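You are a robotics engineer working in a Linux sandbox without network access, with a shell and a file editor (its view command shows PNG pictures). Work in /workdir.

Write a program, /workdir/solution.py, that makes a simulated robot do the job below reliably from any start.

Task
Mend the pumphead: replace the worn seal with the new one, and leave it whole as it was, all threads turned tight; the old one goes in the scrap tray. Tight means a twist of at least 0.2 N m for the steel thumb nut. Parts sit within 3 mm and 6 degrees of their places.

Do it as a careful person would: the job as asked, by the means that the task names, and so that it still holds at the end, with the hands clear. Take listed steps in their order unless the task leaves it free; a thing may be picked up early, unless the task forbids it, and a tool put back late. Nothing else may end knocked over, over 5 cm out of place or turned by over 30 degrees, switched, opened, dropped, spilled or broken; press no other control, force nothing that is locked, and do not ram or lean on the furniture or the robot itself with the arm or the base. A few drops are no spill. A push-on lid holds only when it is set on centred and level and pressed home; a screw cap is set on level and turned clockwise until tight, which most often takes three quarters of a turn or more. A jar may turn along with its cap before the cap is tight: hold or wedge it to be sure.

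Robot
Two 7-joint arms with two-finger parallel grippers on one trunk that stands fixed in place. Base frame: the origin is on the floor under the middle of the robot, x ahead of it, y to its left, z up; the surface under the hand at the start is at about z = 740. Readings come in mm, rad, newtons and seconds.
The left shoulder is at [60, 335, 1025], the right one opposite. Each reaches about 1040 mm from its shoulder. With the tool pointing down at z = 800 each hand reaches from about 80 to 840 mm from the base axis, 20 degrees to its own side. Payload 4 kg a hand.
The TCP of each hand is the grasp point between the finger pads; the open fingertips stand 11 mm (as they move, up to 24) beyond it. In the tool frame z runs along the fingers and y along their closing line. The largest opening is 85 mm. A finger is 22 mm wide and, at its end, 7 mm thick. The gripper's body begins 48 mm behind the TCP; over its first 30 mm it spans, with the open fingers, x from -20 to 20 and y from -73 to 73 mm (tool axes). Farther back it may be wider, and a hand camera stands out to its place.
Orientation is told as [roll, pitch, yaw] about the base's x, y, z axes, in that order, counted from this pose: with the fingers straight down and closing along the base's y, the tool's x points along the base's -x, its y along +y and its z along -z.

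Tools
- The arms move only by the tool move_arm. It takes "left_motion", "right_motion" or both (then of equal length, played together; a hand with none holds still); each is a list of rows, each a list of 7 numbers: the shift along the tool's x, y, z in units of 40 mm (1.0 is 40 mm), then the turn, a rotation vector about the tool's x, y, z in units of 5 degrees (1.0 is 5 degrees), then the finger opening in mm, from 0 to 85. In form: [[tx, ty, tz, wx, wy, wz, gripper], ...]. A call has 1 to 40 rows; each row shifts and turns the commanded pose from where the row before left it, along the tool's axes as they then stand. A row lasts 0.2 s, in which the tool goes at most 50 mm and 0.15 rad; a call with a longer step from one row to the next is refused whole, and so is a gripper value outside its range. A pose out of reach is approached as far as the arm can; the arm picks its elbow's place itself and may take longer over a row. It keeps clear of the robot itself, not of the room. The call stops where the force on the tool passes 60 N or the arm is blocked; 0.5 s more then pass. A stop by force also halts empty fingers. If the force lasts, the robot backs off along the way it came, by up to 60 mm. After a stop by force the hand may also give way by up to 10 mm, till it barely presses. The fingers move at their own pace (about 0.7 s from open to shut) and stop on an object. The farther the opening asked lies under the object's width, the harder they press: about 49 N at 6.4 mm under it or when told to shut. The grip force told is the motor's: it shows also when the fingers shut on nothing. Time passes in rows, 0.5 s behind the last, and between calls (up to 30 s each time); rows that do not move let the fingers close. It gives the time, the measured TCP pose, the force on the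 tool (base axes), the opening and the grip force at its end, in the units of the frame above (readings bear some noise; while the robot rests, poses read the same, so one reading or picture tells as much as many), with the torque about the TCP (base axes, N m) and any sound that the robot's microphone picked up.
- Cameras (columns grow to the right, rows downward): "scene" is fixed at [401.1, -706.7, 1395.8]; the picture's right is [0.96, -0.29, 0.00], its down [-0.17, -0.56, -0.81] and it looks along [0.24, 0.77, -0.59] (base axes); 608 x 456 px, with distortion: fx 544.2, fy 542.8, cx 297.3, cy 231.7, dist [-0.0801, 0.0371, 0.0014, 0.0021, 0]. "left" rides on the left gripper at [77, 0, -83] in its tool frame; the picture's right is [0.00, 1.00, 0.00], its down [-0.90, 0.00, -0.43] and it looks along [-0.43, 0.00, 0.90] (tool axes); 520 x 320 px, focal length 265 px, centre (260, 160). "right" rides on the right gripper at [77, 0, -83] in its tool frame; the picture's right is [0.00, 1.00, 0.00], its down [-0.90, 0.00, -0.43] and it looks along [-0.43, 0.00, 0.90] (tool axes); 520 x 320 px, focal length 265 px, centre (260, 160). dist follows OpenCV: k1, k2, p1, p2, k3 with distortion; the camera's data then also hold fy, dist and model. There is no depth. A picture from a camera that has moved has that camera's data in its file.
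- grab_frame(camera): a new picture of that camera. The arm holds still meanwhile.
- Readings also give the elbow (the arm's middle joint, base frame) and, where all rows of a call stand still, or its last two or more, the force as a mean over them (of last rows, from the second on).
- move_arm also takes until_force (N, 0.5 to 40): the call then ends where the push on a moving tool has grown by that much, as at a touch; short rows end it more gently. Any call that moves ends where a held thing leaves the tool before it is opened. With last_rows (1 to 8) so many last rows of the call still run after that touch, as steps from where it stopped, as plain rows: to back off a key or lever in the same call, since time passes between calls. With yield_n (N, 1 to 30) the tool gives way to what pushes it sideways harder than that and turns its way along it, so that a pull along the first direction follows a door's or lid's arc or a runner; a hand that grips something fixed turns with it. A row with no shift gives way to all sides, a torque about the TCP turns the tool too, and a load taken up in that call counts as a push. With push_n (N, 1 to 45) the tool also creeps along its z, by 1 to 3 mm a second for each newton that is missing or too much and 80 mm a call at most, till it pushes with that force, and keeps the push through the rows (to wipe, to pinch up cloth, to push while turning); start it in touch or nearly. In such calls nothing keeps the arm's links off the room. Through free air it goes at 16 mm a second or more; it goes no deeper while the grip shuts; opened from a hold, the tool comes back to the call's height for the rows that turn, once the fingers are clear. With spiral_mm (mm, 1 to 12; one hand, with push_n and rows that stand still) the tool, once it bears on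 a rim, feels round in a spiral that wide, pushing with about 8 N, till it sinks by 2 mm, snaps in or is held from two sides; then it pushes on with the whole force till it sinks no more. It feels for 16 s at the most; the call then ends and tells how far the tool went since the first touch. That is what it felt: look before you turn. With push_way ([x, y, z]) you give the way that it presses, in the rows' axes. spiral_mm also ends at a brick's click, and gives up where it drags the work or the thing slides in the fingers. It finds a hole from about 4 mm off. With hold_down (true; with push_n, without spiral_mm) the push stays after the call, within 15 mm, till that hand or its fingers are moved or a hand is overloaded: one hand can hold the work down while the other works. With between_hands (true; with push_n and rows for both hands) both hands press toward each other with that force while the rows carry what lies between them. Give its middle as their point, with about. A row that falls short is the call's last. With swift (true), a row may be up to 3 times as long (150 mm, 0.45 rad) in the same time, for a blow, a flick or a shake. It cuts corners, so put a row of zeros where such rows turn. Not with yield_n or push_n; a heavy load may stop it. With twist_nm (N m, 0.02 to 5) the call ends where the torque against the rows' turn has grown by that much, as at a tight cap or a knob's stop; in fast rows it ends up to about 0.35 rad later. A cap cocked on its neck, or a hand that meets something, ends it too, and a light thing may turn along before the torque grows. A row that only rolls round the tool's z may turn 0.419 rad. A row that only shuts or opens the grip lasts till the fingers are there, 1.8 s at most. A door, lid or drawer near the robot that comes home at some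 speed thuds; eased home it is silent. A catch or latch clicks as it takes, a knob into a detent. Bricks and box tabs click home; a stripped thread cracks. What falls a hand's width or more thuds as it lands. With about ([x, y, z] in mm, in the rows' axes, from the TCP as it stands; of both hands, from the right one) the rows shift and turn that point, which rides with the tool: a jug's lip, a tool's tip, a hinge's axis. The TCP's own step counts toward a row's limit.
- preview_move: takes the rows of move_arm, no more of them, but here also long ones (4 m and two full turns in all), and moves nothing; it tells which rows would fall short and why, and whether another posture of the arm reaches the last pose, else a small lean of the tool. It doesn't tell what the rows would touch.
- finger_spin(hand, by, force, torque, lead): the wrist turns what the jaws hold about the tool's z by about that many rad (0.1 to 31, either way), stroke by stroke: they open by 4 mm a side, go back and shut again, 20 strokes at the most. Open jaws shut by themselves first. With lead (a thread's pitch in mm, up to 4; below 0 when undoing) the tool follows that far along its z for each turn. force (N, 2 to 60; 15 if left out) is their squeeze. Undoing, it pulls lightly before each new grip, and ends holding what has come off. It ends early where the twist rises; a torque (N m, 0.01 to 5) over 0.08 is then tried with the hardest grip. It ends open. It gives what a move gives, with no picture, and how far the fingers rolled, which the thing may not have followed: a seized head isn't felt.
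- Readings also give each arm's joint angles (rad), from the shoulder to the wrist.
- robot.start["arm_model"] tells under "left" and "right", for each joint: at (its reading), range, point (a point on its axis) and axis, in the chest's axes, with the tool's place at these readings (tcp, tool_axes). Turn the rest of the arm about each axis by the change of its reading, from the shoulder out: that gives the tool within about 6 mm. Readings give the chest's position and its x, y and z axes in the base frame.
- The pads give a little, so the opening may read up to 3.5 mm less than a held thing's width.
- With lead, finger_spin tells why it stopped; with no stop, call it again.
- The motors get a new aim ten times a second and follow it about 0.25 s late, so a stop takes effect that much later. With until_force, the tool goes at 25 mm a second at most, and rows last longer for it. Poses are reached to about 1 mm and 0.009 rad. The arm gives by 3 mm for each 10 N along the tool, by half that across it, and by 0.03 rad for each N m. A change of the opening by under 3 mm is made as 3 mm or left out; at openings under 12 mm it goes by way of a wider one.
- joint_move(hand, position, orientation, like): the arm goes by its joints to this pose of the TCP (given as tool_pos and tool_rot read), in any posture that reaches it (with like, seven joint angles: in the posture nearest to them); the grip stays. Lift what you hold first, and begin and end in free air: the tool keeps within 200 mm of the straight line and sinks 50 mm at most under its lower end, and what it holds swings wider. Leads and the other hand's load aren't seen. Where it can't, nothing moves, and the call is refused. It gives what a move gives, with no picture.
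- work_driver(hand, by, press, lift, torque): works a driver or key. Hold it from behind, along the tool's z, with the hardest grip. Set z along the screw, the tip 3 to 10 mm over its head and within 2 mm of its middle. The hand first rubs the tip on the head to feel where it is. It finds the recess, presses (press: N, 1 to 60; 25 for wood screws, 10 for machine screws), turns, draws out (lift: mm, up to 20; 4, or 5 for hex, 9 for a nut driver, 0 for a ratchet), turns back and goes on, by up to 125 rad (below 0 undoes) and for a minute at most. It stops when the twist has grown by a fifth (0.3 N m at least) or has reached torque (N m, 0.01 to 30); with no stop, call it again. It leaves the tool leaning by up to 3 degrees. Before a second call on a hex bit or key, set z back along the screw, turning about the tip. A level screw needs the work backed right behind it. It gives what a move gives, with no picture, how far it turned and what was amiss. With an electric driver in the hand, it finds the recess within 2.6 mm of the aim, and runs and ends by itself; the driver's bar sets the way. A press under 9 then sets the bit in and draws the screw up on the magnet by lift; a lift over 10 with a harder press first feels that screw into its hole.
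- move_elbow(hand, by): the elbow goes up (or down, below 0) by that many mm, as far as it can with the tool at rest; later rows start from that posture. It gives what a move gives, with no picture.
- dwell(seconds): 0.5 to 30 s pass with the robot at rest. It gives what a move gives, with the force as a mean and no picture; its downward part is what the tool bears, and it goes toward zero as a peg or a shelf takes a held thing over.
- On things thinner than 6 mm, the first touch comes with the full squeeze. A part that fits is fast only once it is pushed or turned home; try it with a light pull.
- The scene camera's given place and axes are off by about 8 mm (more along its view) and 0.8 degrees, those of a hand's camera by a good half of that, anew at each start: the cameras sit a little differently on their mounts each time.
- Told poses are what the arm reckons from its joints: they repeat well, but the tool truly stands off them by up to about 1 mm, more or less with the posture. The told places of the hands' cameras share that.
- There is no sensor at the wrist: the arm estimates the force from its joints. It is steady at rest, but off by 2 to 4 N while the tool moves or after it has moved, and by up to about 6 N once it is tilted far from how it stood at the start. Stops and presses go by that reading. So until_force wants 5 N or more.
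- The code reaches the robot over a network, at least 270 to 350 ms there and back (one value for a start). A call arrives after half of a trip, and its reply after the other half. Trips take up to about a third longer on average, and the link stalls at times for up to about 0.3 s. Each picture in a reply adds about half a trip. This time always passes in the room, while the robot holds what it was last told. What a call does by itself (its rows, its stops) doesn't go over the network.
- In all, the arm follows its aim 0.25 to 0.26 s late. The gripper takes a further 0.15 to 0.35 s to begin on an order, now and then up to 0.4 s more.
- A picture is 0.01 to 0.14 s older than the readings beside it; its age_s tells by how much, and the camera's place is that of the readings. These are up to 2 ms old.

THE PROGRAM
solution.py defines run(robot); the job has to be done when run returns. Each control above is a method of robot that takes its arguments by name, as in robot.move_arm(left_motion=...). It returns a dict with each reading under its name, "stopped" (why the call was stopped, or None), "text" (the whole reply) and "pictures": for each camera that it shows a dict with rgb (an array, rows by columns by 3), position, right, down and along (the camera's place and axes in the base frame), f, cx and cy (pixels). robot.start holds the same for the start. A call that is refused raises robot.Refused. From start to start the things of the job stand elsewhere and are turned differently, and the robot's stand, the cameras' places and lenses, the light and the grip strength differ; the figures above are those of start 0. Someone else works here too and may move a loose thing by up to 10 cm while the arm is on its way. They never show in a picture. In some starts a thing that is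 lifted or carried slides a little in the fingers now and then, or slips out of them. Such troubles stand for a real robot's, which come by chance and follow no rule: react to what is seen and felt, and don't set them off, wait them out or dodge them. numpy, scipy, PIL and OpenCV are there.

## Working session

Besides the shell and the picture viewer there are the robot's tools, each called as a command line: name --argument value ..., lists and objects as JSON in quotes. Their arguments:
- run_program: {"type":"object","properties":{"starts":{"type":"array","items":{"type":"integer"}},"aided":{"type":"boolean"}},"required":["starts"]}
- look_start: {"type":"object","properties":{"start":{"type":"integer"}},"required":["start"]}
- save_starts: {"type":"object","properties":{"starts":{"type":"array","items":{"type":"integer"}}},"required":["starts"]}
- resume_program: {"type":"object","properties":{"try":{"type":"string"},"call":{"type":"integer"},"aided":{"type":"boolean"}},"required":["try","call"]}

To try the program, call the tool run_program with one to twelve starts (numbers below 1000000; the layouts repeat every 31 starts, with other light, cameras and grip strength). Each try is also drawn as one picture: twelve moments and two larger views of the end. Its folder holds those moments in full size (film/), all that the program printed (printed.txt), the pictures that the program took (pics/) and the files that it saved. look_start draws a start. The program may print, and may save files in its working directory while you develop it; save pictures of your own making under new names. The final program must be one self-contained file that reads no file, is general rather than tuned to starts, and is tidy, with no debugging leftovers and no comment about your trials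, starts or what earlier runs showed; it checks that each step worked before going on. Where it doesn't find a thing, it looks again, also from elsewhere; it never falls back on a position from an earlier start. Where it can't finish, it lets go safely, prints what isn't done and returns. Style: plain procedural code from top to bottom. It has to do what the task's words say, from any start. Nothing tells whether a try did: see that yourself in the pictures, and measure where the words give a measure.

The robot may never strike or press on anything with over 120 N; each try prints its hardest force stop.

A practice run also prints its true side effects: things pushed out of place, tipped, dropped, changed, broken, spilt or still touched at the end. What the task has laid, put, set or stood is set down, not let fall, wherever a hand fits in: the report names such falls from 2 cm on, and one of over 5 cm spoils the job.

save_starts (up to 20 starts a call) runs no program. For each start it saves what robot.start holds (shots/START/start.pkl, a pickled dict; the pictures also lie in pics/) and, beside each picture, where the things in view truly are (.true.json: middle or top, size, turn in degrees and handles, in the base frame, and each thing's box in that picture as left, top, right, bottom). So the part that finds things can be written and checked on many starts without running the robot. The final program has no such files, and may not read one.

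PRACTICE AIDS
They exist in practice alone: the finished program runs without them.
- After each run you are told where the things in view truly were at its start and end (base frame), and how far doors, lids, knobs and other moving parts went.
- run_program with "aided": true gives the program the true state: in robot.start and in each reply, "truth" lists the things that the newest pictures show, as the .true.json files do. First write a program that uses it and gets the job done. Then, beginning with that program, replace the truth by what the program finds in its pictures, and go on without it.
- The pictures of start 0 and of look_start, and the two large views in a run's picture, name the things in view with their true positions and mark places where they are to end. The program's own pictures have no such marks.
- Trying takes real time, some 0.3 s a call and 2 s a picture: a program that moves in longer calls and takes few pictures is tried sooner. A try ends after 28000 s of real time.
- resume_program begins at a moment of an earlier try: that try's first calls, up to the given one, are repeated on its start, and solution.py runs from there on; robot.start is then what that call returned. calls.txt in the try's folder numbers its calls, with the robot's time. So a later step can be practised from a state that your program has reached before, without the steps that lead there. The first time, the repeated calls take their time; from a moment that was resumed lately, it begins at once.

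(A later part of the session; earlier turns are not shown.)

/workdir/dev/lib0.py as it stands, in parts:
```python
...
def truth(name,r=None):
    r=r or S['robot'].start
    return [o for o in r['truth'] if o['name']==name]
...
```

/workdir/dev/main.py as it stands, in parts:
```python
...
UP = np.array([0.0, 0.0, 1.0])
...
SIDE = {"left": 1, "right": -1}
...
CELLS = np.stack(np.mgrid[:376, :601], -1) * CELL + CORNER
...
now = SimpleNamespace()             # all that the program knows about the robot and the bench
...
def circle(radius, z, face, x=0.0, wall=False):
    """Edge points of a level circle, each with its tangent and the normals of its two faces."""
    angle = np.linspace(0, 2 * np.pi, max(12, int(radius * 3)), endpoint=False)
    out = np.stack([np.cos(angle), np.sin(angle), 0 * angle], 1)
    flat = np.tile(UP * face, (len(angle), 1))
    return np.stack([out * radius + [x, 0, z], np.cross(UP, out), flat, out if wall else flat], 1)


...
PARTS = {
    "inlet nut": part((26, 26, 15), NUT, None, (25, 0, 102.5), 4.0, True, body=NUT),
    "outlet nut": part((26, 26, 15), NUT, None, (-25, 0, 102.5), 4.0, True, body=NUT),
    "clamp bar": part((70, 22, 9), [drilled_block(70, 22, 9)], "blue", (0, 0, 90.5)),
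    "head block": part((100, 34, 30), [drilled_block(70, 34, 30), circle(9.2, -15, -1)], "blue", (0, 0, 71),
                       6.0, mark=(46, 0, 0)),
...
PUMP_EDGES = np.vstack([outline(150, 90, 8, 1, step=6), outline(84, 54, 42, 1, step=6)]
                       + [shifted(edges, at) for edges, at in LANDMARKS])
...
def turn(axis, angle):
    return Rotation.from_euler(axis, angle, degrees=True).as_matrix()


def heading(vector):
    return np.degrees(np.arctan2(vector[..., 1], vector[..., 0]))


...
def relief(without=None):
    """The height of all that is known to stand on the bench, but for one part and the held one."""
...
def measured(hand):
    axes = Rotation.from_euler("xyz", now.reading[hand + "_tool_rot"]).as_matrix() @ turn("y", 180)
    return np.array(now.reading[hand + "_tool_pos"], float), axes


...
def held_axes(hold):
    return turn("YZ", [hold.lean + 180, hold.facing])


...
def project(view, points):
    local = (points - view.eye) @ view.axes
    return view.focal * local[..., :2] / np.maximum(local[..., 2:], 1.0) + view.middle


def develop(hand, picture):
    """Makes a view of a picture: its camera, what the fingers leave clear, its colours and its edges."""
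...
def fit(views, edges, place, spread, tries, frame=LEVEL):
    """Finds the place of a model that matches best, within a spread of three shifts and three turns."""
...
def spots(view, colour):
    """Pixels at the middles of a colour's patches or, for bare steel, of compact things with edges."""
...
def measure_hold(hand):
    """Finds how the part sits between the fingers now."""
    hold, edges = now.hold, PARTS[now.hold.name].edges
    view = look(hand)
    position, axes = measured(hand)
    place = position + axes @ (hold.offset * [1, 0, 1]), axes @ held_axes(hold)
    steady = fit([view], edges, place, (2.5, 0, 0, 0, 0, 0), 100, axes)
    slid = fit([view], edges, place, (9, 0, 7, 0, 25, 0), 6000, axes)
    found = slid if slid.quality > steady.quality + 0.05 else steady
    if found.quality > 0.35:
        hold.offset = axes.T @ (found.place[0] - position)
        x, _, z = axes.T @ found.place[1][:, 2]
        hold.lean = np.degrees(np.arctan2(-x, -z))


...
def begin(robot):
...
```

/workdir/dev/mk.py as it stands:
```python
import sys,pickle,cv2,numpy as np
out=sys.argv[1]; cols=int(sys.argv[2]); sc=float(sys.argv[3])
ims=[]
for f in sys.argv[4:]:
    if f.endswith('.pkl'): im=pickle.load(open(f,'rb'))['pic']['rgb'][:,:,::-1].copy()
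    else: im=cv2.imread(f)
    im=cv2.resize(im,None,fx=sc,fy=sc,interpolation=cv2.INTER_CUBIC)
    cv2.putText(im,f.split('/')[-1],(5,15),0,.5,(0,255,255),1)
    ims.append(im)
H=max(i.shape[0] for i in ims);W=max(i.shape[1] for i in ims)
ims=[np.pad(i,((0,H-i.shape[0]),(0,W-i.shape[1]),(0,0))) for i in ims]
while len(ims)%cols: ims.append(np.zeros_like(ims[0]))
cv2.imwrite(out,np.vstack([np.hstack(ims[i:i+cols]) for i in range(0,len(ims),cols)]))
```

```bash
cd /workdir; cat > dev/wrap.py <<'E'


# ======== development wrapper (not part of the final program) ========
import pickle as _pk, time as _tm, traceback as _tb
np.set_printoptions(precision=1, suppress=True, linewidth=200)
_D = SimpleNamespace(n=0, pic=0, truth={}, depth=0)
def _state():
    return {k: v for k, v in vars(now).items() if k not in ('robot', 'reading', 'random')}
class _Robot:
    def __init__(s, r):
        s.r = r; s.start = r.start; s.Refused = r.Refused; s.note(r.start)
    def note(s, r):
        if r.get('truth'):
            names = {o['name'] for o in r['truth']}
            for n in names: _D.truth[n] = [o for o in r['truth'] if o['name'] == n]
            _D.last = names
    def move_arm(s, **k):
        r = s.r.move_arm(**k); _D.n += 1
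        h = 'left' if 'left_motion' in k else 'right'
        opt = {a: b for a, b in k.items() if not a.endswith('_motion')}
        ex = [l for l in r['text'].split('\n') if not l.startswith(('left_', 'right_', 'chest', 'clock', 'left joints', 'right joints', 'stopped in row')) and l.strip()]
        print(f"   [{_D.n}] {r['clock']:.0f}s {h[0]} n={len(k[h+'_motion'])} p={np.array(r[h+'_tool_pos'])} r={np.degrees(r[h+'_tool_rot'])} j7={r[h+'_joint angles'][6]:.2f} F={np.array(r[h+'_contact_force'])} Tz={r[h+'_torque'][2]} o={r[h+'_opening']} g={r[h+'_grip_force']} {opt or ''} {'STOP '+r['stopped'][:70] if r['stopped'] else ''} {str(ex)[:200] if ex else ''}")
        return r
    def grab_frame(s, camera):
        r = s.r.grab_frame(camera=camera); _D.n += 1; s.note(r)
        p = dict(r['pictures'][camera]); p['rgb'] = cv2.imencode('.png', p['rgb'])[1]
        st = _state(); st.pop('ground', None); st.pop('tall', None); st.pop('bare', None)
        _pk.dump({'pic': p, 'hand': camera, 'reading': {k: v for k, v in now.reading.items() if k not in ('pictures', 'truth')}, 'truth': r.get('truth'), 'state': st}, open(f'v{_D.n:03d}.pkl', 'wb'))
        print(f"   [{_D.n}] picture {camera}")
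        return r
_TN = {'inlet nut': 'steel thumb nut', 'outlet nut': 'steel thumb nut', 'head block': 'steel head block', 'new seal': 'seal', 'scrap tray': 'scrap tray'}
def _true(name, c):
    n = _TN.get(name, name); os = _D.truth.get(n, [])
    if not os: return ''
    o = min(os, key=lambda o: np.linalg.norm(np.array(o.get('centre', o.get('top'))) - c))
    t = np.array(o.get('centre', o.get('top')))
    return f"TRUE {t} yaw {o.get('yaw')} tilt {o.get('tilt')} err {c - t}" + ('' if n in _D.last else ' (stale)')
def _trace(fn, show):
    f = globals()[fn]
    def g(*a, **k):
        t = _tm.process_time()
        r = f(*a, **k)
        try:
            m = show(r, *a, **k)
            if m: print(f"  {fn}: {m} ({_tm.process_time()-t:.1f}s cpu)")
        except Exception: _tb.print_exc()
        return r
    globals()[fn] = g
def _pl(p): return f"{p[0]} yaw {heading(p[1][:,0]):.1f} tilt {np.degrees(np.arccos(np.clip(p[1][2,2],-1,1))):.0f}/{heading(p[1][:,2]):.0f}"
_trace('find', lambda r, n: f"{n} {_pl(now.place[n])} {_true(n, now.place[n][0])}")
_trace('fit', lambda r, v, e, p, s, t, *a: (t in (1000, 100) or len(a) or e is PUMP_EDGES) and f"spread {s} q={r.quality:.2f} g={r.gain:.3f} {_pl(r.place)}")
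_trace('identify', lambda r, n, v, p, t: f"{n} views {len(v)} points {len(p)} " + '; '.join(f"q={f.quality:.2f} g={f.gain:.3f} {_pl(f.place)}" for f in r[:4]))
_trace('calibrate', lambda r, h, v: f"{h} {r} mount {np.round(now.mount[h],2).tolist()} pump {_pl(now.pump[h])} table {now.table:.1f}")
_trace('plan_grasp', lambda r, n, h: f"{n} {h} cost {r[0]:.2f} pose {r[1]} off {r[2].offset} lean {r[2].lean:.0f} facing {r[2].facing}")
_trace('plan_release', lambda r, h, hold, g, near: f"{hold.name} {h} {g} {r}")
_trace('measure_hold', lambda r, h: f"{now.hold.name} off {now.hold.offset} lean {now.hold.lean:.1f} {_true(now.hold.name, measured(h)[0] + measured(h)[1] @ now.hold.offset)}")
_trace('lower', lambda r, *a, **k: f"{r:.1f}")
_bring = bring
def bring(name, goal):
    print(f"== {name} -> {goal} at call {_D.n}, {now.reading['clock']:.0f}s")
    _pk.dump(_state(), open(f'state{_D.n:03d}.pkl', 'wb'))
    return _bring(name, goal)
_map = map_bench
def map_bench(views):
    _map(views)
    h = relief() - now.table
    im = np.dstack([np.clip(h * 10, 0, 255), now.bare * 120, np.clip(h, 0, 255)]).astype(np.uint8)
    cv2.imwrite('map.png', im[::-1, ::-1])
_run = run
def run(robot):
    _pk.dump({k: v for k, v in robot.start.items()}, open('start.pkl', 'wb'))
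    try: _run(_Robot(robot))
    except Exception: print(_tb.format_exc())
E
cat > dev/off.py <<'E'
"""offline helpers"""
import sys,pickle,glob,json,time; sys.path.insert(0,'/workdir/dev')
import main as M
from main import *
np.set_printoptions(precision=1,suppress=True,linewidth=200)
class Fake:
    Refused=RuntimeError
    def __init__(s,st): s.start=st
def old(f):
    d=pickle.load(open(f'/workdir/runs/{f}.pkl','rb')); now.reading=d['r']; v=develop('right',d['pic']); v.rgb=d['pic']['rgb']; return v
def setup0():
    begin(Fake(pickle.load(open('/workdir/shots/0/start.pkl','rb'))))
    now.mount['right']=np.r_[-3.6,.54,-8.54,np.degrees([.00224,.00017,.0038])]
    now.table=739.05; now.pump={h:(np.array([687.3,-49.6,739.05]),turn('z',90)) for h in SIDE}; now.tall=np.zeros(CELLS.shape[:2],bool)
def draw(v,E,place,im=None,sc=3,col=(0,0,255)):
    if im is None: im=cv2.resize(v.rgb[:,:,::-1],None,fx=sc,fy=sc,interpolation=cv2.INTER_CUBIC)
    X=E@place[1].T; P=X[:,0]+place[0]; to=v.eye-P; to/=np.linalg.norm(to,axis=1,keepdims=True)
    seen=np.maximum((X[:,2]*to).sum(1),(X[:,3]*to).sum(1))>.1
    for q in project(v,P)[seen]: cv2.circle(im,tuple(np.round(((q+.5)*sc-.5)*8).astype(int)),8,col,-1,cv2.LINE_AA,3)
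    return im
def pl(p): return f"{p[0]} yaw {heading(p[1][:,0]):.1f} tilt {np.degrees(np.arccos(np.clip(p[1][2,2],-1,1))):.0f}/{heading(p[1][:,2]):.0f}"
def grid(ims,cols,out):
    H=max(i.shape[0] for i in ims);W=max(i.shape[1] for i in ims)
    ims=[np.pad(i,((0,H-i.shape[0]),(0,W-i.shape[1]),(0,0))) for i in ims]
    while len(ims)%cols: ims.append(np.zeros_like(ims[0]))
    cv2.imwrite(out,np.vstack([np.hstack(ims[i:i+cols]) for i in range(0,len(ims),cols)]))
def setup(run):
    begin(Fake(pickle.load(open(f'{run}/start.pkl','rb'))))
    fs=sorted(glob.glob(f'{run}/state*.pkl'))
    if fs: vars(now).update(pickle.load(open(fs[0],'rb')))
def load(run,n,state=True):
    d=pickle.load(open(f'{run}/v{n:03d}.pkl','rb')); p=d['pic']; p['rgb']=cv2.imdecode(p['rgb'],1)
    if state: vars(now).update(d['state'])
    now.reading=d['reading']; v=develop(d['hand'],p); v.rgb=p['rgb']; v.truth=d['truth']; v.n=n; return v
def paint(v):
    im=v.rgb[:,:,::-1].copy(); im[~v.clear]=im[~v.clear]//2+np.uint8([60,0,60])
    for c,col in dict(table=(0,160,0),board=(120,120,0),yellow=(0,255,255),brown=(0,100,255),blue=(255,0,0),red=(0,0,255)).items(): im[v.colour[c]]=im[v.colour[c]]//2+np.uint8(col)//2
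    return im
E
cat > dev/o1.py <<'E'
from off import *
setup0()
ims=[]
for f in ['007_start0/e5','007_start0/e3','007_start0/d2','008_start0/f3','008_start0/f4','008_start0/f5','009_start0/f8','007_start0/e7','006_start0/n4']:
    v=old(f); im=paint(v)
    for q in spots(v,None): cv2.circle(im,tuple(int(a) for a in q),3,(255,255,255),-1)
    ims.append(im)
grid(ims,3,'/tmp/m1.png')
for f,name,off in [('006_start0/n0','inlet nut',19),('006_start0/n1','inlet nut',19),('007_start0/d2','clamp bar',22.5),('007_start0/d8','head block',17),('009_start0/h1','head block',17),('008_start0/f3','worn seal',22),('009_start0/f7','new seal',21.5),('009_start0/f8','new seal',21.5)]:
    v=old(f); p,R=measured('right'); hold=SimpleNamespace(name=name,offset=UP*off,lean=0,facing=0); E=PARTS[name].edges
    place=p+R@hold.offset,R@held_axes(hold)
    t=time.time()
    for sp,n in (((2.5,0,0,0,0,0),100),((9,0,7,0,25,0),6000),((9,0,7,0,25,0),6000)):
        r=fit([v],E,place,sp,n,R); x,_,z=R.T@r.place[1][:,2]
        print(f,name,R.T@(r.place[0]-p),'lean %.1f q %.2f g %.3f'%(np.degrees(np.arctan2(-x,-z)),r.quality,r.gain),round(time.time()-t,2))
E
cd dev; python o1.py
```

```text
006_start0/n0 inlet nut [-0.4  0.  19. ] lean -0.0 q 0.44 g 0.150 0.01
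006_start0/n0 inlet nut [-1.1  0.  20.3] lean 2.2 q 0.48 g 0.168 0.1
006_start0/n0 inlet nut [-0.8  0.  20.1] lean 2.5 q 0.48 g 0.168 0.18
006_start0/n1 inlet nut [-0.8 -0.  19. ] lean -0.0 q 0.53 g 0.197 0.01
006_start0/n1 inlet nut [ 0.   0.  18.1] lean 2.8 q 0.54 g 0.203 0.1
006_start0/n1 inlet nut [-0.   0.  18.2] lean 2.9 q 0.54 g 0.203 0.19
007_start0/d2 clamp bar [ 1.2 -0.  22.5] lean -0.0 q 0.43 g 0.148 0.01
007_start0/d2 clamp bar [-1.2  0.  26.6] lean -1.6 q 0.50 g 0.189 0.11
007_start0/d2 clamp bar [-1.1  0.  26.4] lean -1.4 q 0.50 g 0.189 0.2
007_start0/d8 head block [ 1.4 -0.  17. ] lean -0.0 q 0.42 g 0.125 0.01
007_start0/d8 head block [ 0.1  0.  18.9] lean -0.1 q 0.51 g 0.167 0.13
007_start0/d8 head block [ 0.1  0.  19. ] lean -0.2 q 0.51 g 0.167 0.25
009_start0/h1 head block [ 0.5  0.  17. ] lean -0.0 q 0.46 g 0.150 0.01
009_start0/h1 head block [-0.5  0.  18.2] lean -0.5 q 0.49 g 0.162 0.15
009_start0/h1 head block [-0.4  0.  18.2] lean -0.4 q 0.49 g 0.162 0.3
008_start0/f3 worn seal [ 0.  0. 22.] lean -0.0 q 0.46 g 0.221 0.01
008_start0/f3 worn seal [-0.6  0.  23.4] lean 3.5 q 0.52 g 0.266 0.09
008_start0/f3 worn seal [-0.8 -0.  23.7] lean 3.4 q 0.52 g 0.266 0.17
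009_start0/f7 new seal [ 0.3 -0.  21.5] lean -0.0 q 0.46 g 0.211 0.01
009_start0/f7 new seal [-2.2 -0.  25.2] lean 2.0 q 0.51 g 0.248 0.09
009_start0/f7 new seal [-2.1 -0.  25.1] lean 2.2 q 0.51 g 0.249 0.17
009_start0/f8 new seal [-0.4 -0.  21.5] lean -0.0 q 0.51 g 0.250 0.01
009_start0/f8 new seal [-4.2 -0.  26.8] lean 0.9 q 0.56 g 0.290 0.08
009_start0/f8 new seal [-4.2 -0.  26.9] lean 1.0 q 0.56 g 0.290 0.18
```

View /tmp/m1.png

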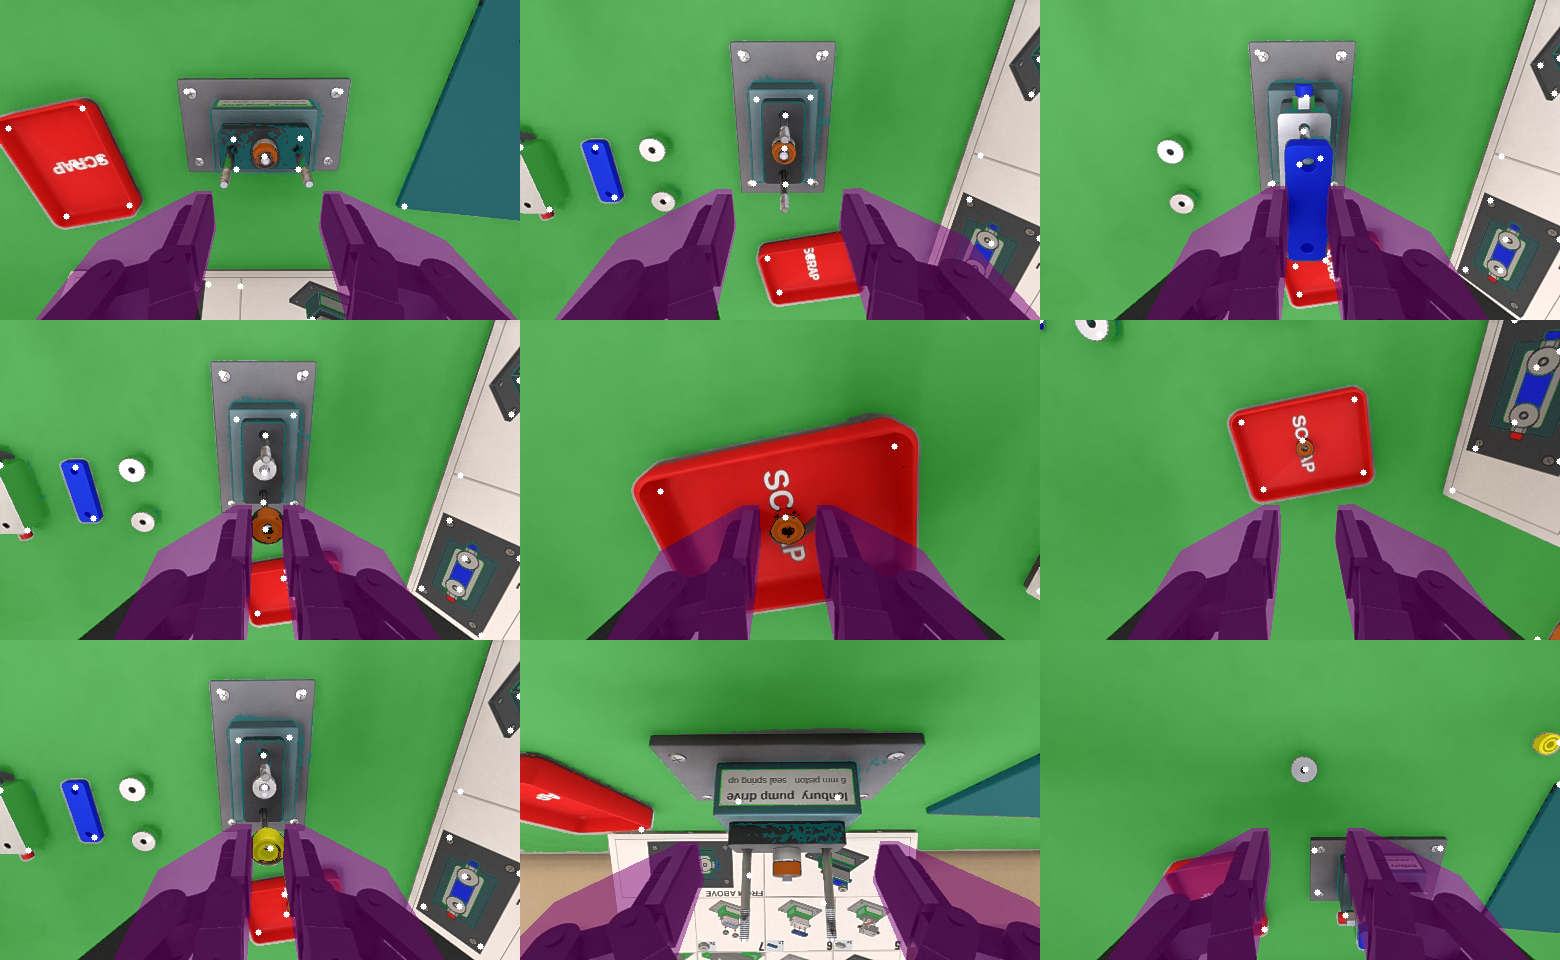

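```bash
cd /workdir; sed -i 's/slid.quality > steady.quality + 0.05/slid.quality > steady.quality + 0.12/' dev/main.py; cat dev/main.py dev/wrap.py > solution.py; python -c "import solution"
```

```text
(no output)
```

run_program --starts '[0,9,22]' --aided true

```text
start 0: the program ran to its end; ended at 288 s after 101 calls; force stops 0; side effects: none; picture: runs/017_start0/film.png
truly, at the start (base frame, mm): wash housing middle [688.0, -50.0, 789.0], turned -90.0 degrees; seal middle [540.0, 94.0, 744.0], turned -150.0 degrees; steel head block middle [688.0, -50.0, 811.0], turned -90.0 degrees; clamp bar middle [688.0, -50.0, 830.0], turned -90.0 degrees; steel thumb nut middle [688.0, -25.0, 842.0], turned -90.0 degrees; steel thumb nut middle [688.0, -75.0, 842.0], turned -90.0 degrees; scrap top [725.0, -233.0, 744.0], turned -79.0 degrees; dark parts board middle [690.0, 191.0, 746.0], turned -97.0 degrees
truly, at the end (base frame, mm): wash housing middle [688.0, -50.0, 789.0], turned -90.0 degrees; seal middle [540.0, 94.0, 744.0], turned -150.0 degrees; steel head block middle [688.0, -50.0, 811.0], turned -90.0 degrees; clamp bar middle [688.0, -50.0, 830.0], turned -90.0 degrees; steel thumb nut middle [688.0, -25.0, 842.0], turned -90.0 degrees; steel thumb nut middle [688.0, -75.0, 842.0], turned -90.0 degrees; scrap top [725.0, -233.0, 744.0], turned -79.0 degrees; red fitting middle [502.0, 587.0, 747.0], turned 90.0 degrees
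=[541.1 389.9 919.9] r=[   0.     0.1 -158.1] j7=-0.08 F=[2.1 1.1 1. ] Tz=-0.1 o=85.3 g=0.1   
   [80] picture left
  identify: scrap tray views 1 points 0  (0.0s cpu)
   [81] 228s l n=21 p=[ 380.   430.8 1050.2] r=[ 0.  0. 60.] j7=2.40 F=[ 0.4  0.  -1.1] Tz=-0.05 o=85.3 g=0.0   
   [82] 230s r n=5 p=[ 379.5 -388.4  919.5] r=[  0.   -0.2 -25.6] j7=1.62 F=[ 0.5 -0.8  0.6] Tz=-0.11 o=85.3 g=0.1   
   [83] picture right
  identify: scrap tray views 1 points 0  (0.0s cpu)
   [84] 236s r n=26 p=[ 380.4 -389.7  919.2] r=[  0.   -0.1 154.4] j7=-0.84 F=[0.2 0.6 0.7] Tz=-0.03 o=85.3 g=0.1   
   [85] picture right
  identify: scrap tray views 1 points 0  (0.0s cpu)
   [86] 242s r n=21 p=[ 379.6 -429.7 1050.2] r=[  0.2   0.1 -60. ] j7=1.37 F=[ 1.1  0.2 -1. ] Tz=-0.12 o=85.3 g=0.0   
   [87] 244s l n=5 p=[380.5 390.1 920. ] r=[ 0.1 -0.1 25.4] j7=2.83 F=[1.1 0.5 1.4] Tz=-0.01 o=85.3 g=0.1   
   [88] picture left
  identify: scrap tray views 1 points 0  (0.0s cpu)
   [89] 250s l n=26 p=[380.5 390.4 920.8] r=[   0.1    0.  -154.1] j7=-0.13 F=[ 0.1 -0.4  0.3] Tz=0.04 o=85.3 g=0.1   
   [90] picture left
  identify: scrap tray views 1 points 0  (0.0s cpu)
   [91] 256s l n=21 p=[ 380.6  430.1 1050.3] r=[-0.1 -0.1 60. ] j7=2.42 F=[ 0.8 -0.2 -0.6] Tz=-0.07 o=85.3 g=0.1   
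   [92] 260s r n=10 p=[ 700.1 -390.6  919.4] r=[ -0.1   0.2 -20.3] j7=2.41 F=[-0.5  1.7 -0.3] Tz=-0.05 o=85.3 g=0.0   
   [93] picture right
  identify: scrap tray views 1 points 0  (0.0s cpu)
   [94] 267s r n=26 p=[ 699.3 -390.1  918.7] r=[  0.   -0.2 159.7] j7=-0.70 F=[ 1.4  0.2 -0.8] Tz=-0.01 o=85.3 g=0.1   
   [95] picture right
  identify: scrap tray views 1 points 0  (0.0s cpu)
   [96] 273s r n=21 p=[ 380.3 -430.2 1049.6] r=[  0.1   0.1 -60. ] j7=1.36 F=[0.7 0.2 0.2] Tz=0.0 o=85.3 g=0.1   
   [97] 276s l n=10 p=[699.7 390.  919.5] r=[-0.1  0.2 20.4] j7=2.89 F=[1.8 1.4 1.8] Tz=-0.03 o=85.3 g=0.0   
   [98] picture left
  identify: scrap tray views 1 points 0  (0.0s cpu)
   [99] 282s l n=26 p=[700.2 390.  920.7] r=[   0.2    0.  -159.6] j7=-0.02 F=[ 0.6 -0.1  0.7] Tz=-0.01 o=85.3 g=0.1   
   [100] picture left
  identify: scrap tray views 1 points 0  (0.0s cpu)
Stopped: the scrap tray was not found. Not done: inlet nut (aside), outlet nut (aside), clamp bar (aside), head block (aside), worn seal (tray), new seal (seat), head block (seat), clamp bar (seat), outlet nut (seat), inlet nut (seat).
   [101] 288s l n=21 p=[ 380.2  429.3 1051.2] r=[ 0.   0.1 60.1] j7=2.42 F=[2.4 0.9 0.3] Tz=0.01 o=85.3 g=0.1

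start 9: the program ran to its end; ended at 279 s after 104 calls; force stops 0; side effects: none; picture: runs/017_start9/film.png
truly, at the start (base frame, mm): wash housing middle [638.0, 50.0, 789.0], turned -90.0 degrees; seal middle [587.0, 36.0, 749.0], turned 87.0 degrees; steel head block middle [638.0, 50.0, 811.0], turned -90.0 degrees; clamp bar middle [638.0, 50.0, 830.0], turned -90.0 degrees; steel thumb nut middle [638.0, 75.0, 842.0], turned -90.0 degrees; steel thumb nut middle [638.0, 25.0, 842.0], turned -90.0 degrees; scrap top [611.0, -88.0, 744.0], turned -88.0 degrees; dark parts board middle [506.0, 282.0, 746.0], turned -128.0 degrees; scrap tray middle [611.0, -88.0, 751.0], turned -88.0 degrees; pump leaflet middle [858.0, 69.0, 873.0], turned -90.0 degrees
truly, at the end (base frame, mm): wash housing middle [638.0, 50.0, 789.0], turned -90.0 degrees; steel head block middle [638.0, 50.0, 811.0], turned -90.0 degrees; clamp bar middle [638.0, 50.0, 830.0], turned -90.0 degrees; steel thumb nut middle [638.0, 75.0, 842.0], turned -90.0 degrees; dark parts board middle [506.0, 282.0, 746.0], turned -128.0 degrees; red fitting middle [452.0, 687.0, 747.0], turned 90.0 degrees
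=85.2 g=0.1   
   [82] picture right
  identify: scrap tray views 1 points 0  (0.0s cpu)
   [83] 218s r n=26 p=[ 540.9 -389.3  919.2] r=[  0.2   0.  157.7] j7=0.12 F=[ 1.8 -0.2 -0.5] Tz=0.12 o=85.2 g=0.0   
   [84] picture right
  identify: scrap tray views 1 points 0  (0.0s cpu)
   [85] 223s r n=21 p=[ 380.2 -429.1 1049.7] r=[  0.1   0.  -60.2] j7=2.43 F=[-0.5 -0.5 -1.9] Tz=-0.1 o=85.2 g=0.2   
   [86] 226s l n=10 p=[700.  389.7 919.9] r=[ 0.1  0.2 20.4] j7=3.01 F=[ 1.2 -0.1  0.2] Tz=-0.07 o=85.2 g=0.0   
   [87] picture left
  identify: scrap tray views 1 points 0  (0.0s cpu)
   [88] 233s l n=26 p=[698.9 389.7 920.2] r=[   0.2    0.2 -159.7] j7=0.09 F=[-1.1  0.2  2.5] Tz=-0.12 o=85.2 g=0.1   
   [89] picture left
  identify: scrap tray views 1 points 0  (0.0s cpu)
   [90] 239s l n=26 p=[539.7 390.4 919.8] r=[ 0.   0.1 22.2] j7=2.97 F=[ 0.9 -0.1  2.2] Tz=0.04 o=85.2 g=0.0   
   [91] picture left
  identify: scrap tray views 1 points 0  (0.0s cpu)
   [92] 246s l n=26 p=[539.7 390.2 919.8] r=[   0.2    0.  -157.6] j7=0.26 F=[ 1.  -0.3  0.8] Tz=-0.12 o=85.2 g=0.0   
   [93] picture left
  identify: scrap tray views 1 points 0  (0.0s cpu)
   [94] 251s l n=21 p=[ 380.1  429.8 1050. ] r=[ 0.  -0.3 59.8] j7=2.45 F=[0.9 0.1 1.1] Tz=0.04 o=85.2 g=0.0   
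   [95] 253s r n=5 p=[ 379.8 -389.5  918.6] r=[  0.    0.3 -25.7] j7=2.97 F=[-0.2 -0.5 -0.4] Tz=-0.03 o=85.2 g=0.0   
   [96] picture right
  identify: scrap tray views 1 points 0  (0.0s cpu)
   [97] 260s r n=26 p=[ 379.5 -389.7  919. ] r=[ -0.2   0.1 154.2] j7=0.06 F=[ 0.9 -0.5  0.6] Tz=0.01 o=85.2 g=0.0   
   [98] picture right
  identify: scrap tray views 1 points 0  (0.0s cpu)
   [99] 265s r n=21 p=[ 380.4 -430.2 1049.7] r=[  0.   -0.2 -59.7] j7=2.45 F=[ 0.9 -0.7 -0.4] Tz=0.03 o=85.2 g=0.0   
   [100] 267s l n=5 p=[380.2 389.7 919.3] r=[ 0.   0.1 25.7] j7=3.04 F=[-0.9  0.   2.9] Tz=0.0 o=85.2 g=0.0   
   [101] picture left
  identify: scrap tray views 1 points 0  (0.0s cpu)
   [102] 273s l n=26 p=[380.1 389.7 919.7] r=[   0.    -0.2 -154.4] j7=0.28 F=[-0.7  0.5  0.9] Tz=-0.02 o=85.2 g=0.0   
   [103] picture left
  identify: scrap tray views 1 points 0  (0.0s cpu)
Stopped: the scrap tray was not found. Not done: inlet nut (aside), outlet nut (aside), clamp bar (aside), head block (aside), worn seal (tray), new seal (seat), head block (seat), clamp bar (seat), outlet nut (seat), inlet nut (seat).
   [104] 279s l n=21 p=[ 380.3  430.1 1049.6] r=[ 0.2 -0.2 59.9] j7=2.48 F=[-0.3 -0.5  1.7] Tz=-0.06 o=85.2 g=0.1

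start 22: the program ran to its end; ended at 279 s after 95 calls; force stops 0; side effects: none; picture: runs/017_start22/film.png
truly, at the start (base frame, mm): wash housing middle [688.0, -100.0, 789.0], turned -90.0 degrees; seal middle [610.0, 199.0, 749.0], turned -178.0 degrees; steel head block middle [688.0, -100.0, 811.0], turned -90.0 degrees; clamp bar middle [688.0, -100.0, 830.0], turned -90.0 degrees; steel thumb nut middle [688.0, -75.0, 842.0], turned -90.0 degrees; steel thumb nut middle [688.0, -125.0, 842.0], turned -90.0 degrees; scrap top [676.0, -259.0, 744.0], turned -115.0 degrees; dark parts board middle [691.0, 110.0, 746.0], turned -88.0 degrees; scrap tray middle [676.0, -259.0, 751.0], turned -115.0 degrees
truly, at the end (base frame, mm): wash housing middle [688.0, -100.0, 789.0], turned -90.0 degrees; seal middle [610.0, 199.0, 749.0], turned -178.0 degrees; steel head block middle [688.0, -100.0, 811.0], turned -90.0 degrees; clamp bar middle [688.0, -100.0, 830.0], turned -90.0 degrees; steel thumb nut middle [688.0, -75.0, 842.0], turned -90.0 degrees; steel thumb nut middle [688.0, -125.0, 842.0], turned -90.0 degrees; scrap top [676.0, -259.0, 744.0], turned -115.0 degrees
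1.6  0.3] Tz=-0.02 o=85.2 g=0.0   
   [74] 209s r n=5 p=[ 379.7 -389.2  918.8] r=[ -0.1  -0.1 -25.6] j7=1.91 F=[-0.9  0.2  0.4] Tz=0.03 o=84.8 g=0.0   
   [75] picture right
  identify: scrap tray views 1 points 1  (0.2s cpu)
   [76] 216s r n=26 p=[ 379.7 -390.3  918.5] r=[ -0.2  -0.1 154.3] j7=-0.54 F=[-0.7 -0.2 -0.4] Tz=0.05 o=84.8 g=0.1   
   [77] picture right
  identify: scrap tray views 1 points 0  (0.0s cpu)
   [78] 221s r n=21 p=[ 379.8 -430.6 1049.4] r=[  0.    0.  -59.9] j7=1.82 F=[-1.   1.2 -1.5] Tz=-0.07 o=84.8 g=0.1   
   [79] 225s l n=12 p=[380.4 131.4 920. ] r=[  0.1  -0.2 -17.2] j7=1.77 F=[ 0.7  1.2 -0.1] Tz=-0.04 o=85.2 g=0.0   
   [80] picture left
  identify: scrap tray views 1 points 0  (0.0s cpu)
   [81] 232s l n=26 p=[380.6 131.3 920.2] r=[ -0.1   0.2 163.1] j7=-0.84 F=[-0.6 -1.4 -1.2] Tz=-0.15 o=85.2 g=0.0   
   [82] picture left
  identify: scrap tray views 1 points 0  (0.0s cpu)
   [83] 238s l n=21 p=[700.  390.5 919.9] r=[ 0.   0.3 20.2] j7=2.43 F=[0.7 1.9 0. ] Tz=-0.08 o=85.2 g=0.0   
   [84] picture left
  identify: scrap tray views 1 points 0  (0.0s cpu)
   [85] 245s l n=26 p=[699.8 390.9 918.5] r=[   0.3    0.  -159.6] j7=-0.63 F=[ 0.9  0.6 -1.5] Tz=0.03 o=85.2 g=0.2   
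   [86] picture left
  identify: scrap tray views 1 points 0  (0.0s cpu)
   [87] 252s l n=26 p=[539.5 390.4 919. ] r=[-0.3 -0.1 21.9] j7=1.98 F=[ 0.7  0.5 -0.6] Tz=0.1 o=85.2 g=0.1   
   [88] picture left
  identify: scrap tray views 1 points 4 q=0.16 g=-0.037 [478.4 538.8 750.6] yaw 10.2 tilt 0/0 (0.6s cpu)
   [89] 259s l n=26 p=[539.5 390.1 918.8] r=[   0.1   -0.2 -157.6] j7=-0.84 F=[ 0.1 -0.8 -0.1] Tz=0.06 o=85.2 g=0.1   
   [90] picture left
  identify: scrap tray views 1 points 1 q=0.17 g=-0.034 [507.4 543.2 750.9] yaw 14.3 tilt 0/0 (0.2s cpu)
   [91] 266s l n=26 p=[379.7 389.3 919.1] r=[ 0.1  0.  25.6] j7=1.63 F=[1.4 0.2 0.9] Tz=0.05 o=85.2 g=0.1   
   [92] picture left
  identify: scrap tray views 1 points 1  (0.1s cpu)
   [93] 273s l n=26 p=[379.2 389.5 918.6] r=[  -0.2    0.2 -154.3] j7=-0.86 F=[ 0.6 -0.5  0.5] Tz=0.02 o=85.2 g=0.0   
   [94] picture left
  identify: scrap tray views 1 points 1  (0.2s cpu)
Stopped: the scrap tray was not found. Not done: inlet nut (aside), outlet nut (aside), clamp bar (aside), head block (aside), worn seal (tray), new seal (seat), head block (seat), clamp bar (seat), outlet nut (seat), inlet nut (seat).
   [95] 279s l n=21 p=[ 380.1  429.5 1048.9] r=[-0.2  0.  59.6] j7=1.35 F=[ 1.  -0.2  0.1] Tz=-0.02 o=85.2 g=0.1
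```

```bash
cd /workdir; head -90 runs/017_start0/printed.txt | cut -c1-230; python dev/mk.py /tmp/m1.png 3 1 runs/017_start*/map.png
```

```text
   [1] 3s r n=9 p=[ 379.1 -430.4 1049.7] r=[  0.   -0.1 -60.1] j7=2.14 F=[1.8 1.8 0.2] Tz=-0.04 o=85.3 g=0.0   
   [2] 4s r n=1 p=[ 379.4 -430.2 1049.6] r=[  0.   0. -60.] j7=2.14 F=[1.8 1.8 0.2] Tz=-0.04 o=85.3 g=0.0   
   [3] 6s l n=8 p=[669.8 149.8 974.5] r=[-0.1  0.3 -1.5] j7=2.73 F=[0.9 1.6 0. ] Tz=0.02 o=85.3 g=0.0   
   [4] picture left
   [5] 9s l n=6 p=[469.8 150.2 975.5] r=[ 0.1 -0.1 -8.6] j7=2.62 F=[-1.1  0.7  0.4] Tz=-0.04 o=85.3 g=0.0   
   [6] picture left
   [7] 12s l n=10 p=[ 379.3  430.5 1051. ] r=[-0.2 -0.2 60.1] j7=2.38 F=[-0.1  0.1  1.4] Tz=0.01 o=85.3 g=0.0   
   [8] 16s r n=12 p=[ 670.7 -151.   975.7] r=[-0.3  0.   1.3] j7=2.57 F=[-0.4 -0.9  0.2] Tz=-0.05 o=85.3 g=0.0   
   [9] picture right
   [10] 18s r n=6 p=[ 470.4 -150.8  975.6] r=[-0.1 -0.2  8.7] j7=2.28 F=[ 1.  -0.3  1.7] Tz=-0.06 o=85.3 g=0.1   
   [11] picture right
  fit: spread (14, 14, 6, 0, 0, 90) q=0.43 g=0.242 [689.4 -45.6 740.5] yaw 89.6 tilt 0/0 (0.4s cpu)
  fit: spread (14, 14, 6, 0, 0, 90) q=0.22 g=0.020 [690.7   3.1 739.5] yaw 88.6 tilt 0/0 (0.4s cpu)
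  fit: spread (14, 14, 6, 0, 0, 90) q=0.12 g=0.001 [888.8  33.3 744.1] yaw -45.7 tilt 0/0 (0.4s cpu)
  fit: spread (14, 14, 6, 0, 0, 90) q=0.07 g=-0.001 [653.1  -5.5 744.6] yaw -8.9 tilt 0/0 (0.4s cpu)
  fit: spread (14, 14, 6, 0, 0, 90) q=0.46 g=0.264 [689.8 -46.5 731.3] yaw -88.9 tilt 0/0 (0.4s cpu)
  fit: spread (14, 14, 6, 0, 0, 90) q=0.23 g=0.026 [ 823.9 -180.1  735.8] yaw 89.8 tilt 0/0 (0.4s cpu)
  fit: spread (14, 14, 6, 0, 0, 90) q=0.44 g=0.260 [686.7 -46.4 733.6] yaw 90.2 tilt 0/0 (0.4s cpu)
   [12] 25s r n=10 p=[ 380.1 -430.6 1050.8] r=[  0.2   0.2 -60.1] j7=2.12 F=[0.3 0.8 1. ] Tz=-0.1 o=85.3 g=0.1   
   [13] 30s l n=17 p=[669.3 -34.7 900.6] r=[ 0.3  0.  -0.6] j7=2.60 F=[1.4 2.2 0.4] Tz=0.0 o=70.3 g=0.1   
   [14] picture left
   [15] 34s l n=13 p=[669.6 -34.2 900.5] r=[ 0.2  0.  89.5] j7=1.03 F=[-0.8  1.4 -0.6] Tz=0.09 o=70.3 g=0.1   
   [16] picture left
   [17] 38s l n=13 p=[669.3 -34.1 901.3] r=[  0.2   0.  178.8] j7=-0.54 F=[-0.5  1.1  0.7] Tz=-0.05 o=70.3 g=0.1   
   [18] picture left
   [19] 43s l n=13 p=[667.8 -34.7 899.2] r=[  0.2  -0.1 -91.1] j7=-2.11 F=[ 1.6  1.2 -0.4] Tz=-0.05 o=70.3 g=0.1   
   [20] picture left
   [21] 50s l n=30 p=[ 380.3  430.3 1049.5] r=[-0.1  0.  59.9] j7=1.80 F=[ 0.4  1.3 -1.1] Tz=0.08 o=70.3 g=0.0   
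   [22] 54s r n=15 p=[689.4 -45.4 900.6] r=[ 0.   0.2 -5.6] j7=2.42 F=[-0.3 -0.2 -0.6] Tz=-0.03 o=70.3 g=0.1   
   [23] picture right
   [24] 58s r n=13 p=[689.  -45.7 900.4] r=[ -0.1   0.1 -95.7] j7=0.87 F=[ 0.2 -1.1 -0.3] Tz=-0.08 o=70.3 g=0.2   
   [25] picture right
   [26] 62s r n=13 p=[689.3 -45.8 900.4] r=[ -0.2   0.1 174. ] j7=-0.68 F=[ 0.3 -0.7 -0.7] Tz=-0.12 o=70.3 g=0.0   
   [27] picture right
   [28] 66s r n=13 p=[689.5 -45.9 900. ] r=[-0.1  0.2 84.1] j7=-2.20 F=[ 0.2 -0.2 -0.4] Tz=-0.06 o=70.3 g=0.1   
   [29] picture right
   [30] 68s r n=1 p=[689.7 -71.2 889.5] r=[-0.1 -0.1 84.4] j7=-2.19 F=[ 0.1 -0.5 -0.5] Tz=-0.01 o=0.0 g=36.0   
   [31] 70s r n=2 p=[689.6 -71.2 889.2] r=[ 0.  -0.1 84.4] j7=-2.19 F=[ 0.  -0.5 -0.5] Tz=-0.01 o=0.0 g=36.0   
   [32] 72s r n=13 p=[689.6 -71.  873.9] r=[ 0.  -0.1 84.4] j7=-2.20 F=[ 0.3 -1.9  2. ] Tz=-0.01 o=0.0 g=36.0 {'until_force': 7.0} STOP stopped in row 10 (right hand): the force on the tool changed by as mu 
  lower: -0.1 (0.0s cpu)
   [33] 74s r n=1 p=[690.2 -71.  898.7] r=[ 0.1 -0.1 83.9] j7=-2.19 F=[ 0.2 -0.7 -1.3] Tz=-0.05 o=0.0 g=36.4   
  fit: spread (14, 14, 10, 0, 0, 3) q=0.41 g=0.230 [690.8 -46.6 741.6] yaw -91.0 tilt 0/0 (0.2s cpu)
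  fit: spread (14, 14, 10, 0, 0, 3) q=0.46 g=0.264 [682.4 -48.1 742.1] yaw -90.3 tilt 0/0 (0.2s cpu)
  fit: spread (14, 14, 10, 0, 0, 3) q=0.40 g=0.197 [684.8 -56.1 741.9] yaw -90.3 tilt 0/0 (0.2s cpu)
  fit: spread (14, 14, 10, 0, 0, 3) q=0.42 g=0.227 [692.6 -54.1 742.6] yaw -90.5 tilt 0/0 (0.2s cpu)
  calibrate: left True mount [-2.98, -2.9, 0.48, 0.17, -0.49, -0.23] pump [687.8 -51.1 739.9] yaw -90.4 tilt 0/0 table 739.9 (0.7s cpu)
  fit: spread (14, 14, 10, 0, 0, 3) q=0.49 g=0.288 [690.8 -46.3 731. ] yaw -89.8 tilt 0/0 (0.2s cpu)
  fit: spread (14, 14, 10, 0, 0, 3) q=0.48 g=0.285 [690.6 -53.6 730.1] yaw -89.7 tilt 0/0 (0.2s cpu)
  fit: spread (14, 14, 10, 0, 0, 3) q=0.50 g=0.301 [683.4 -53.  730.7] yaw -89.8 tilt 0/0 (0.2s cpu)
  fit: spread (14, 14, 10, 0, 0, 3) q=0.50 g=0.303 [684.  -45.8 730.2] yaw -89.9 tilt 0/0 (0.2s cpu)
  calibrate: right True mount [-3.79, 0.88, -10.08, 0.04, 0.02, 0.12] pump [687.1 -49.7 739.9] yaw -89.9 tilt 0/0 table 739.9 (0.8s cpu)
  identify: scrap tray views 1 points 0  (0.0s cpu)
  identify: scrap tray views 1 points 0  (0.0s cpu)
  identify: scrap tray views 1 points 0  (0.0s cpu)
  identify: scrap tray views 1 points 0  (0.0s cpu)
  identify: scrap tray views 1 points 1  (0.1s cpu)
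  identify: scrap tray views 1 points 1  (0.1s cpu)
  identify: scrap tray views 1 points 1  (0.1s cpu)
  identify: scrap tray views 1 points 1  (0.1s cpu)
  identify: scrap tray views 1 points 1  (0.1s cpu)
  identify: scrap tray views 1 points 0  (0.0s cpu)
  identify: scrap tray views 1 points 1  (0.2s cpu)
  identify: scrap tray views 1 points 0  (0.0s cpu)
  identify: scrap tray views 1 points 1  (0.1s cpu)
  identify: scrap tray views 1 points 1  (0.1s cpu)
  identify: new seal views 1 points 1 q=0.46 g=0.195 [537.9  92.  745.7] yaw 0.0 tilt 0/0; q=0.54 g=0.150 [539.5  91.6 742.2] yaw 0.0 tilt 180/-90; q=0.34 g=0.107 [537.7  91.2 738. ] yaw -90.5 tilt 90/179 (0.1s cpu)
  identify: new seal views 1 points 1 q=0.53 g=0.247 [539.5  95.1 740.6] yaw 0.0 tilt 0/0; q=0.44 g=0.187 [538.7  92.3 741.9] yaw -33.4 tilt 90/-123; q=0.60 g=0.176 [539.6  94.  742. ] yaw 0.0 tilt 180/-90 (0.1s cpu)
  identify: new seal views 1 points 0  (0.0s cpu)
  identify: new seal views 1 points 1 q=0.62 g=0.321 [538.2  92.7 747.3] yaw 0.0 tilt 0/0; q=0.65 g=0.198 [539.3  92.  743.9] yaw 0.0 tilt 180/-90; q=0.42 g=0.169 [539.8  91.7 741.1] yaw -119.4 tilt 90/151 (0.1s cpu)
  identify: new seal views 1 points 0  (0.0s cpu)
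  identify: new seal views 1 points 1 q=0.65 g=0.346 [540.2  95.7 741.7] yaw 0.0 tilt 0/0; q=0.54 g=0.262 [541.8  98.4 747.2] yaw -30.5 tilt 90/-120; q=0.67 g=0.212 [539.7  94.6 742.8] yaw 0.0 tilt 180/-90 (0.1s cpu)
  identify: new seal views 1 points 0  (0.0s cpu)
  identify: new seal views 1 points 0  (0.0s cpu)
  identify: new seal views 1 points 0  (0.0s cpu)
  identify: new seal views 1 points 0  (0.0s cpu)
  identify: new seal views 1 points 0  (0.0s cpu)
  identify: new seal views 1 points 0  (0.0s cpu)
  identify: new seal views 1 points 0  (0.0s cpu)
  identify: new seal views 1 points 0  (0.0s cpu)
   [34] 84s r n=31 p=[ 379.8 -429.3 1051.1] r=[  0.1   0.2 -60. ] j7=1.47 F=[ 1.   0.1 -0.6] Tz=-0.16 o=0.0 g=36.1   
   [35] 88s l n=14 p=[500.3   1.6 869.6] r=[ 0.  -0.2 55.1] j7=0.99 F=[2.9 1.3 1.4] Tz=0.05 o=60.5 g=0.0   
   [36] picture left
  fit: spread (4, 4, 0, 0, 0, 5) q=0.01 g=-0.190 [497.3  -2.5 744.9] yaw -6.5 tilt 0/0 (0.0s cpu)
  identify: scrap tray views 1 points 0  (0.0s cpu)
   [37] 93s l n=11 p=[500.4   0.3 919.2] r=[  0.   -0.1 -21.8] j7=2.26 F=[1.2 0.  1.7] Tz=0.02 o=85.3 g=0.1   
   [38] picture left
  identify: scrap tray views 1 points 0  (0.0s cpu)
   [39] 99s l n=26 p=[500.7   0.2 919.6] r=[  0.   -0.1 158.3] j7=-0.56 F=[2.7 0.5 1.1] Tz=-0.14 o=85.3 g=0.0   
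   [40] picture left
  identify: scrap tray views 1 points 0  (0.0s cpu)
```

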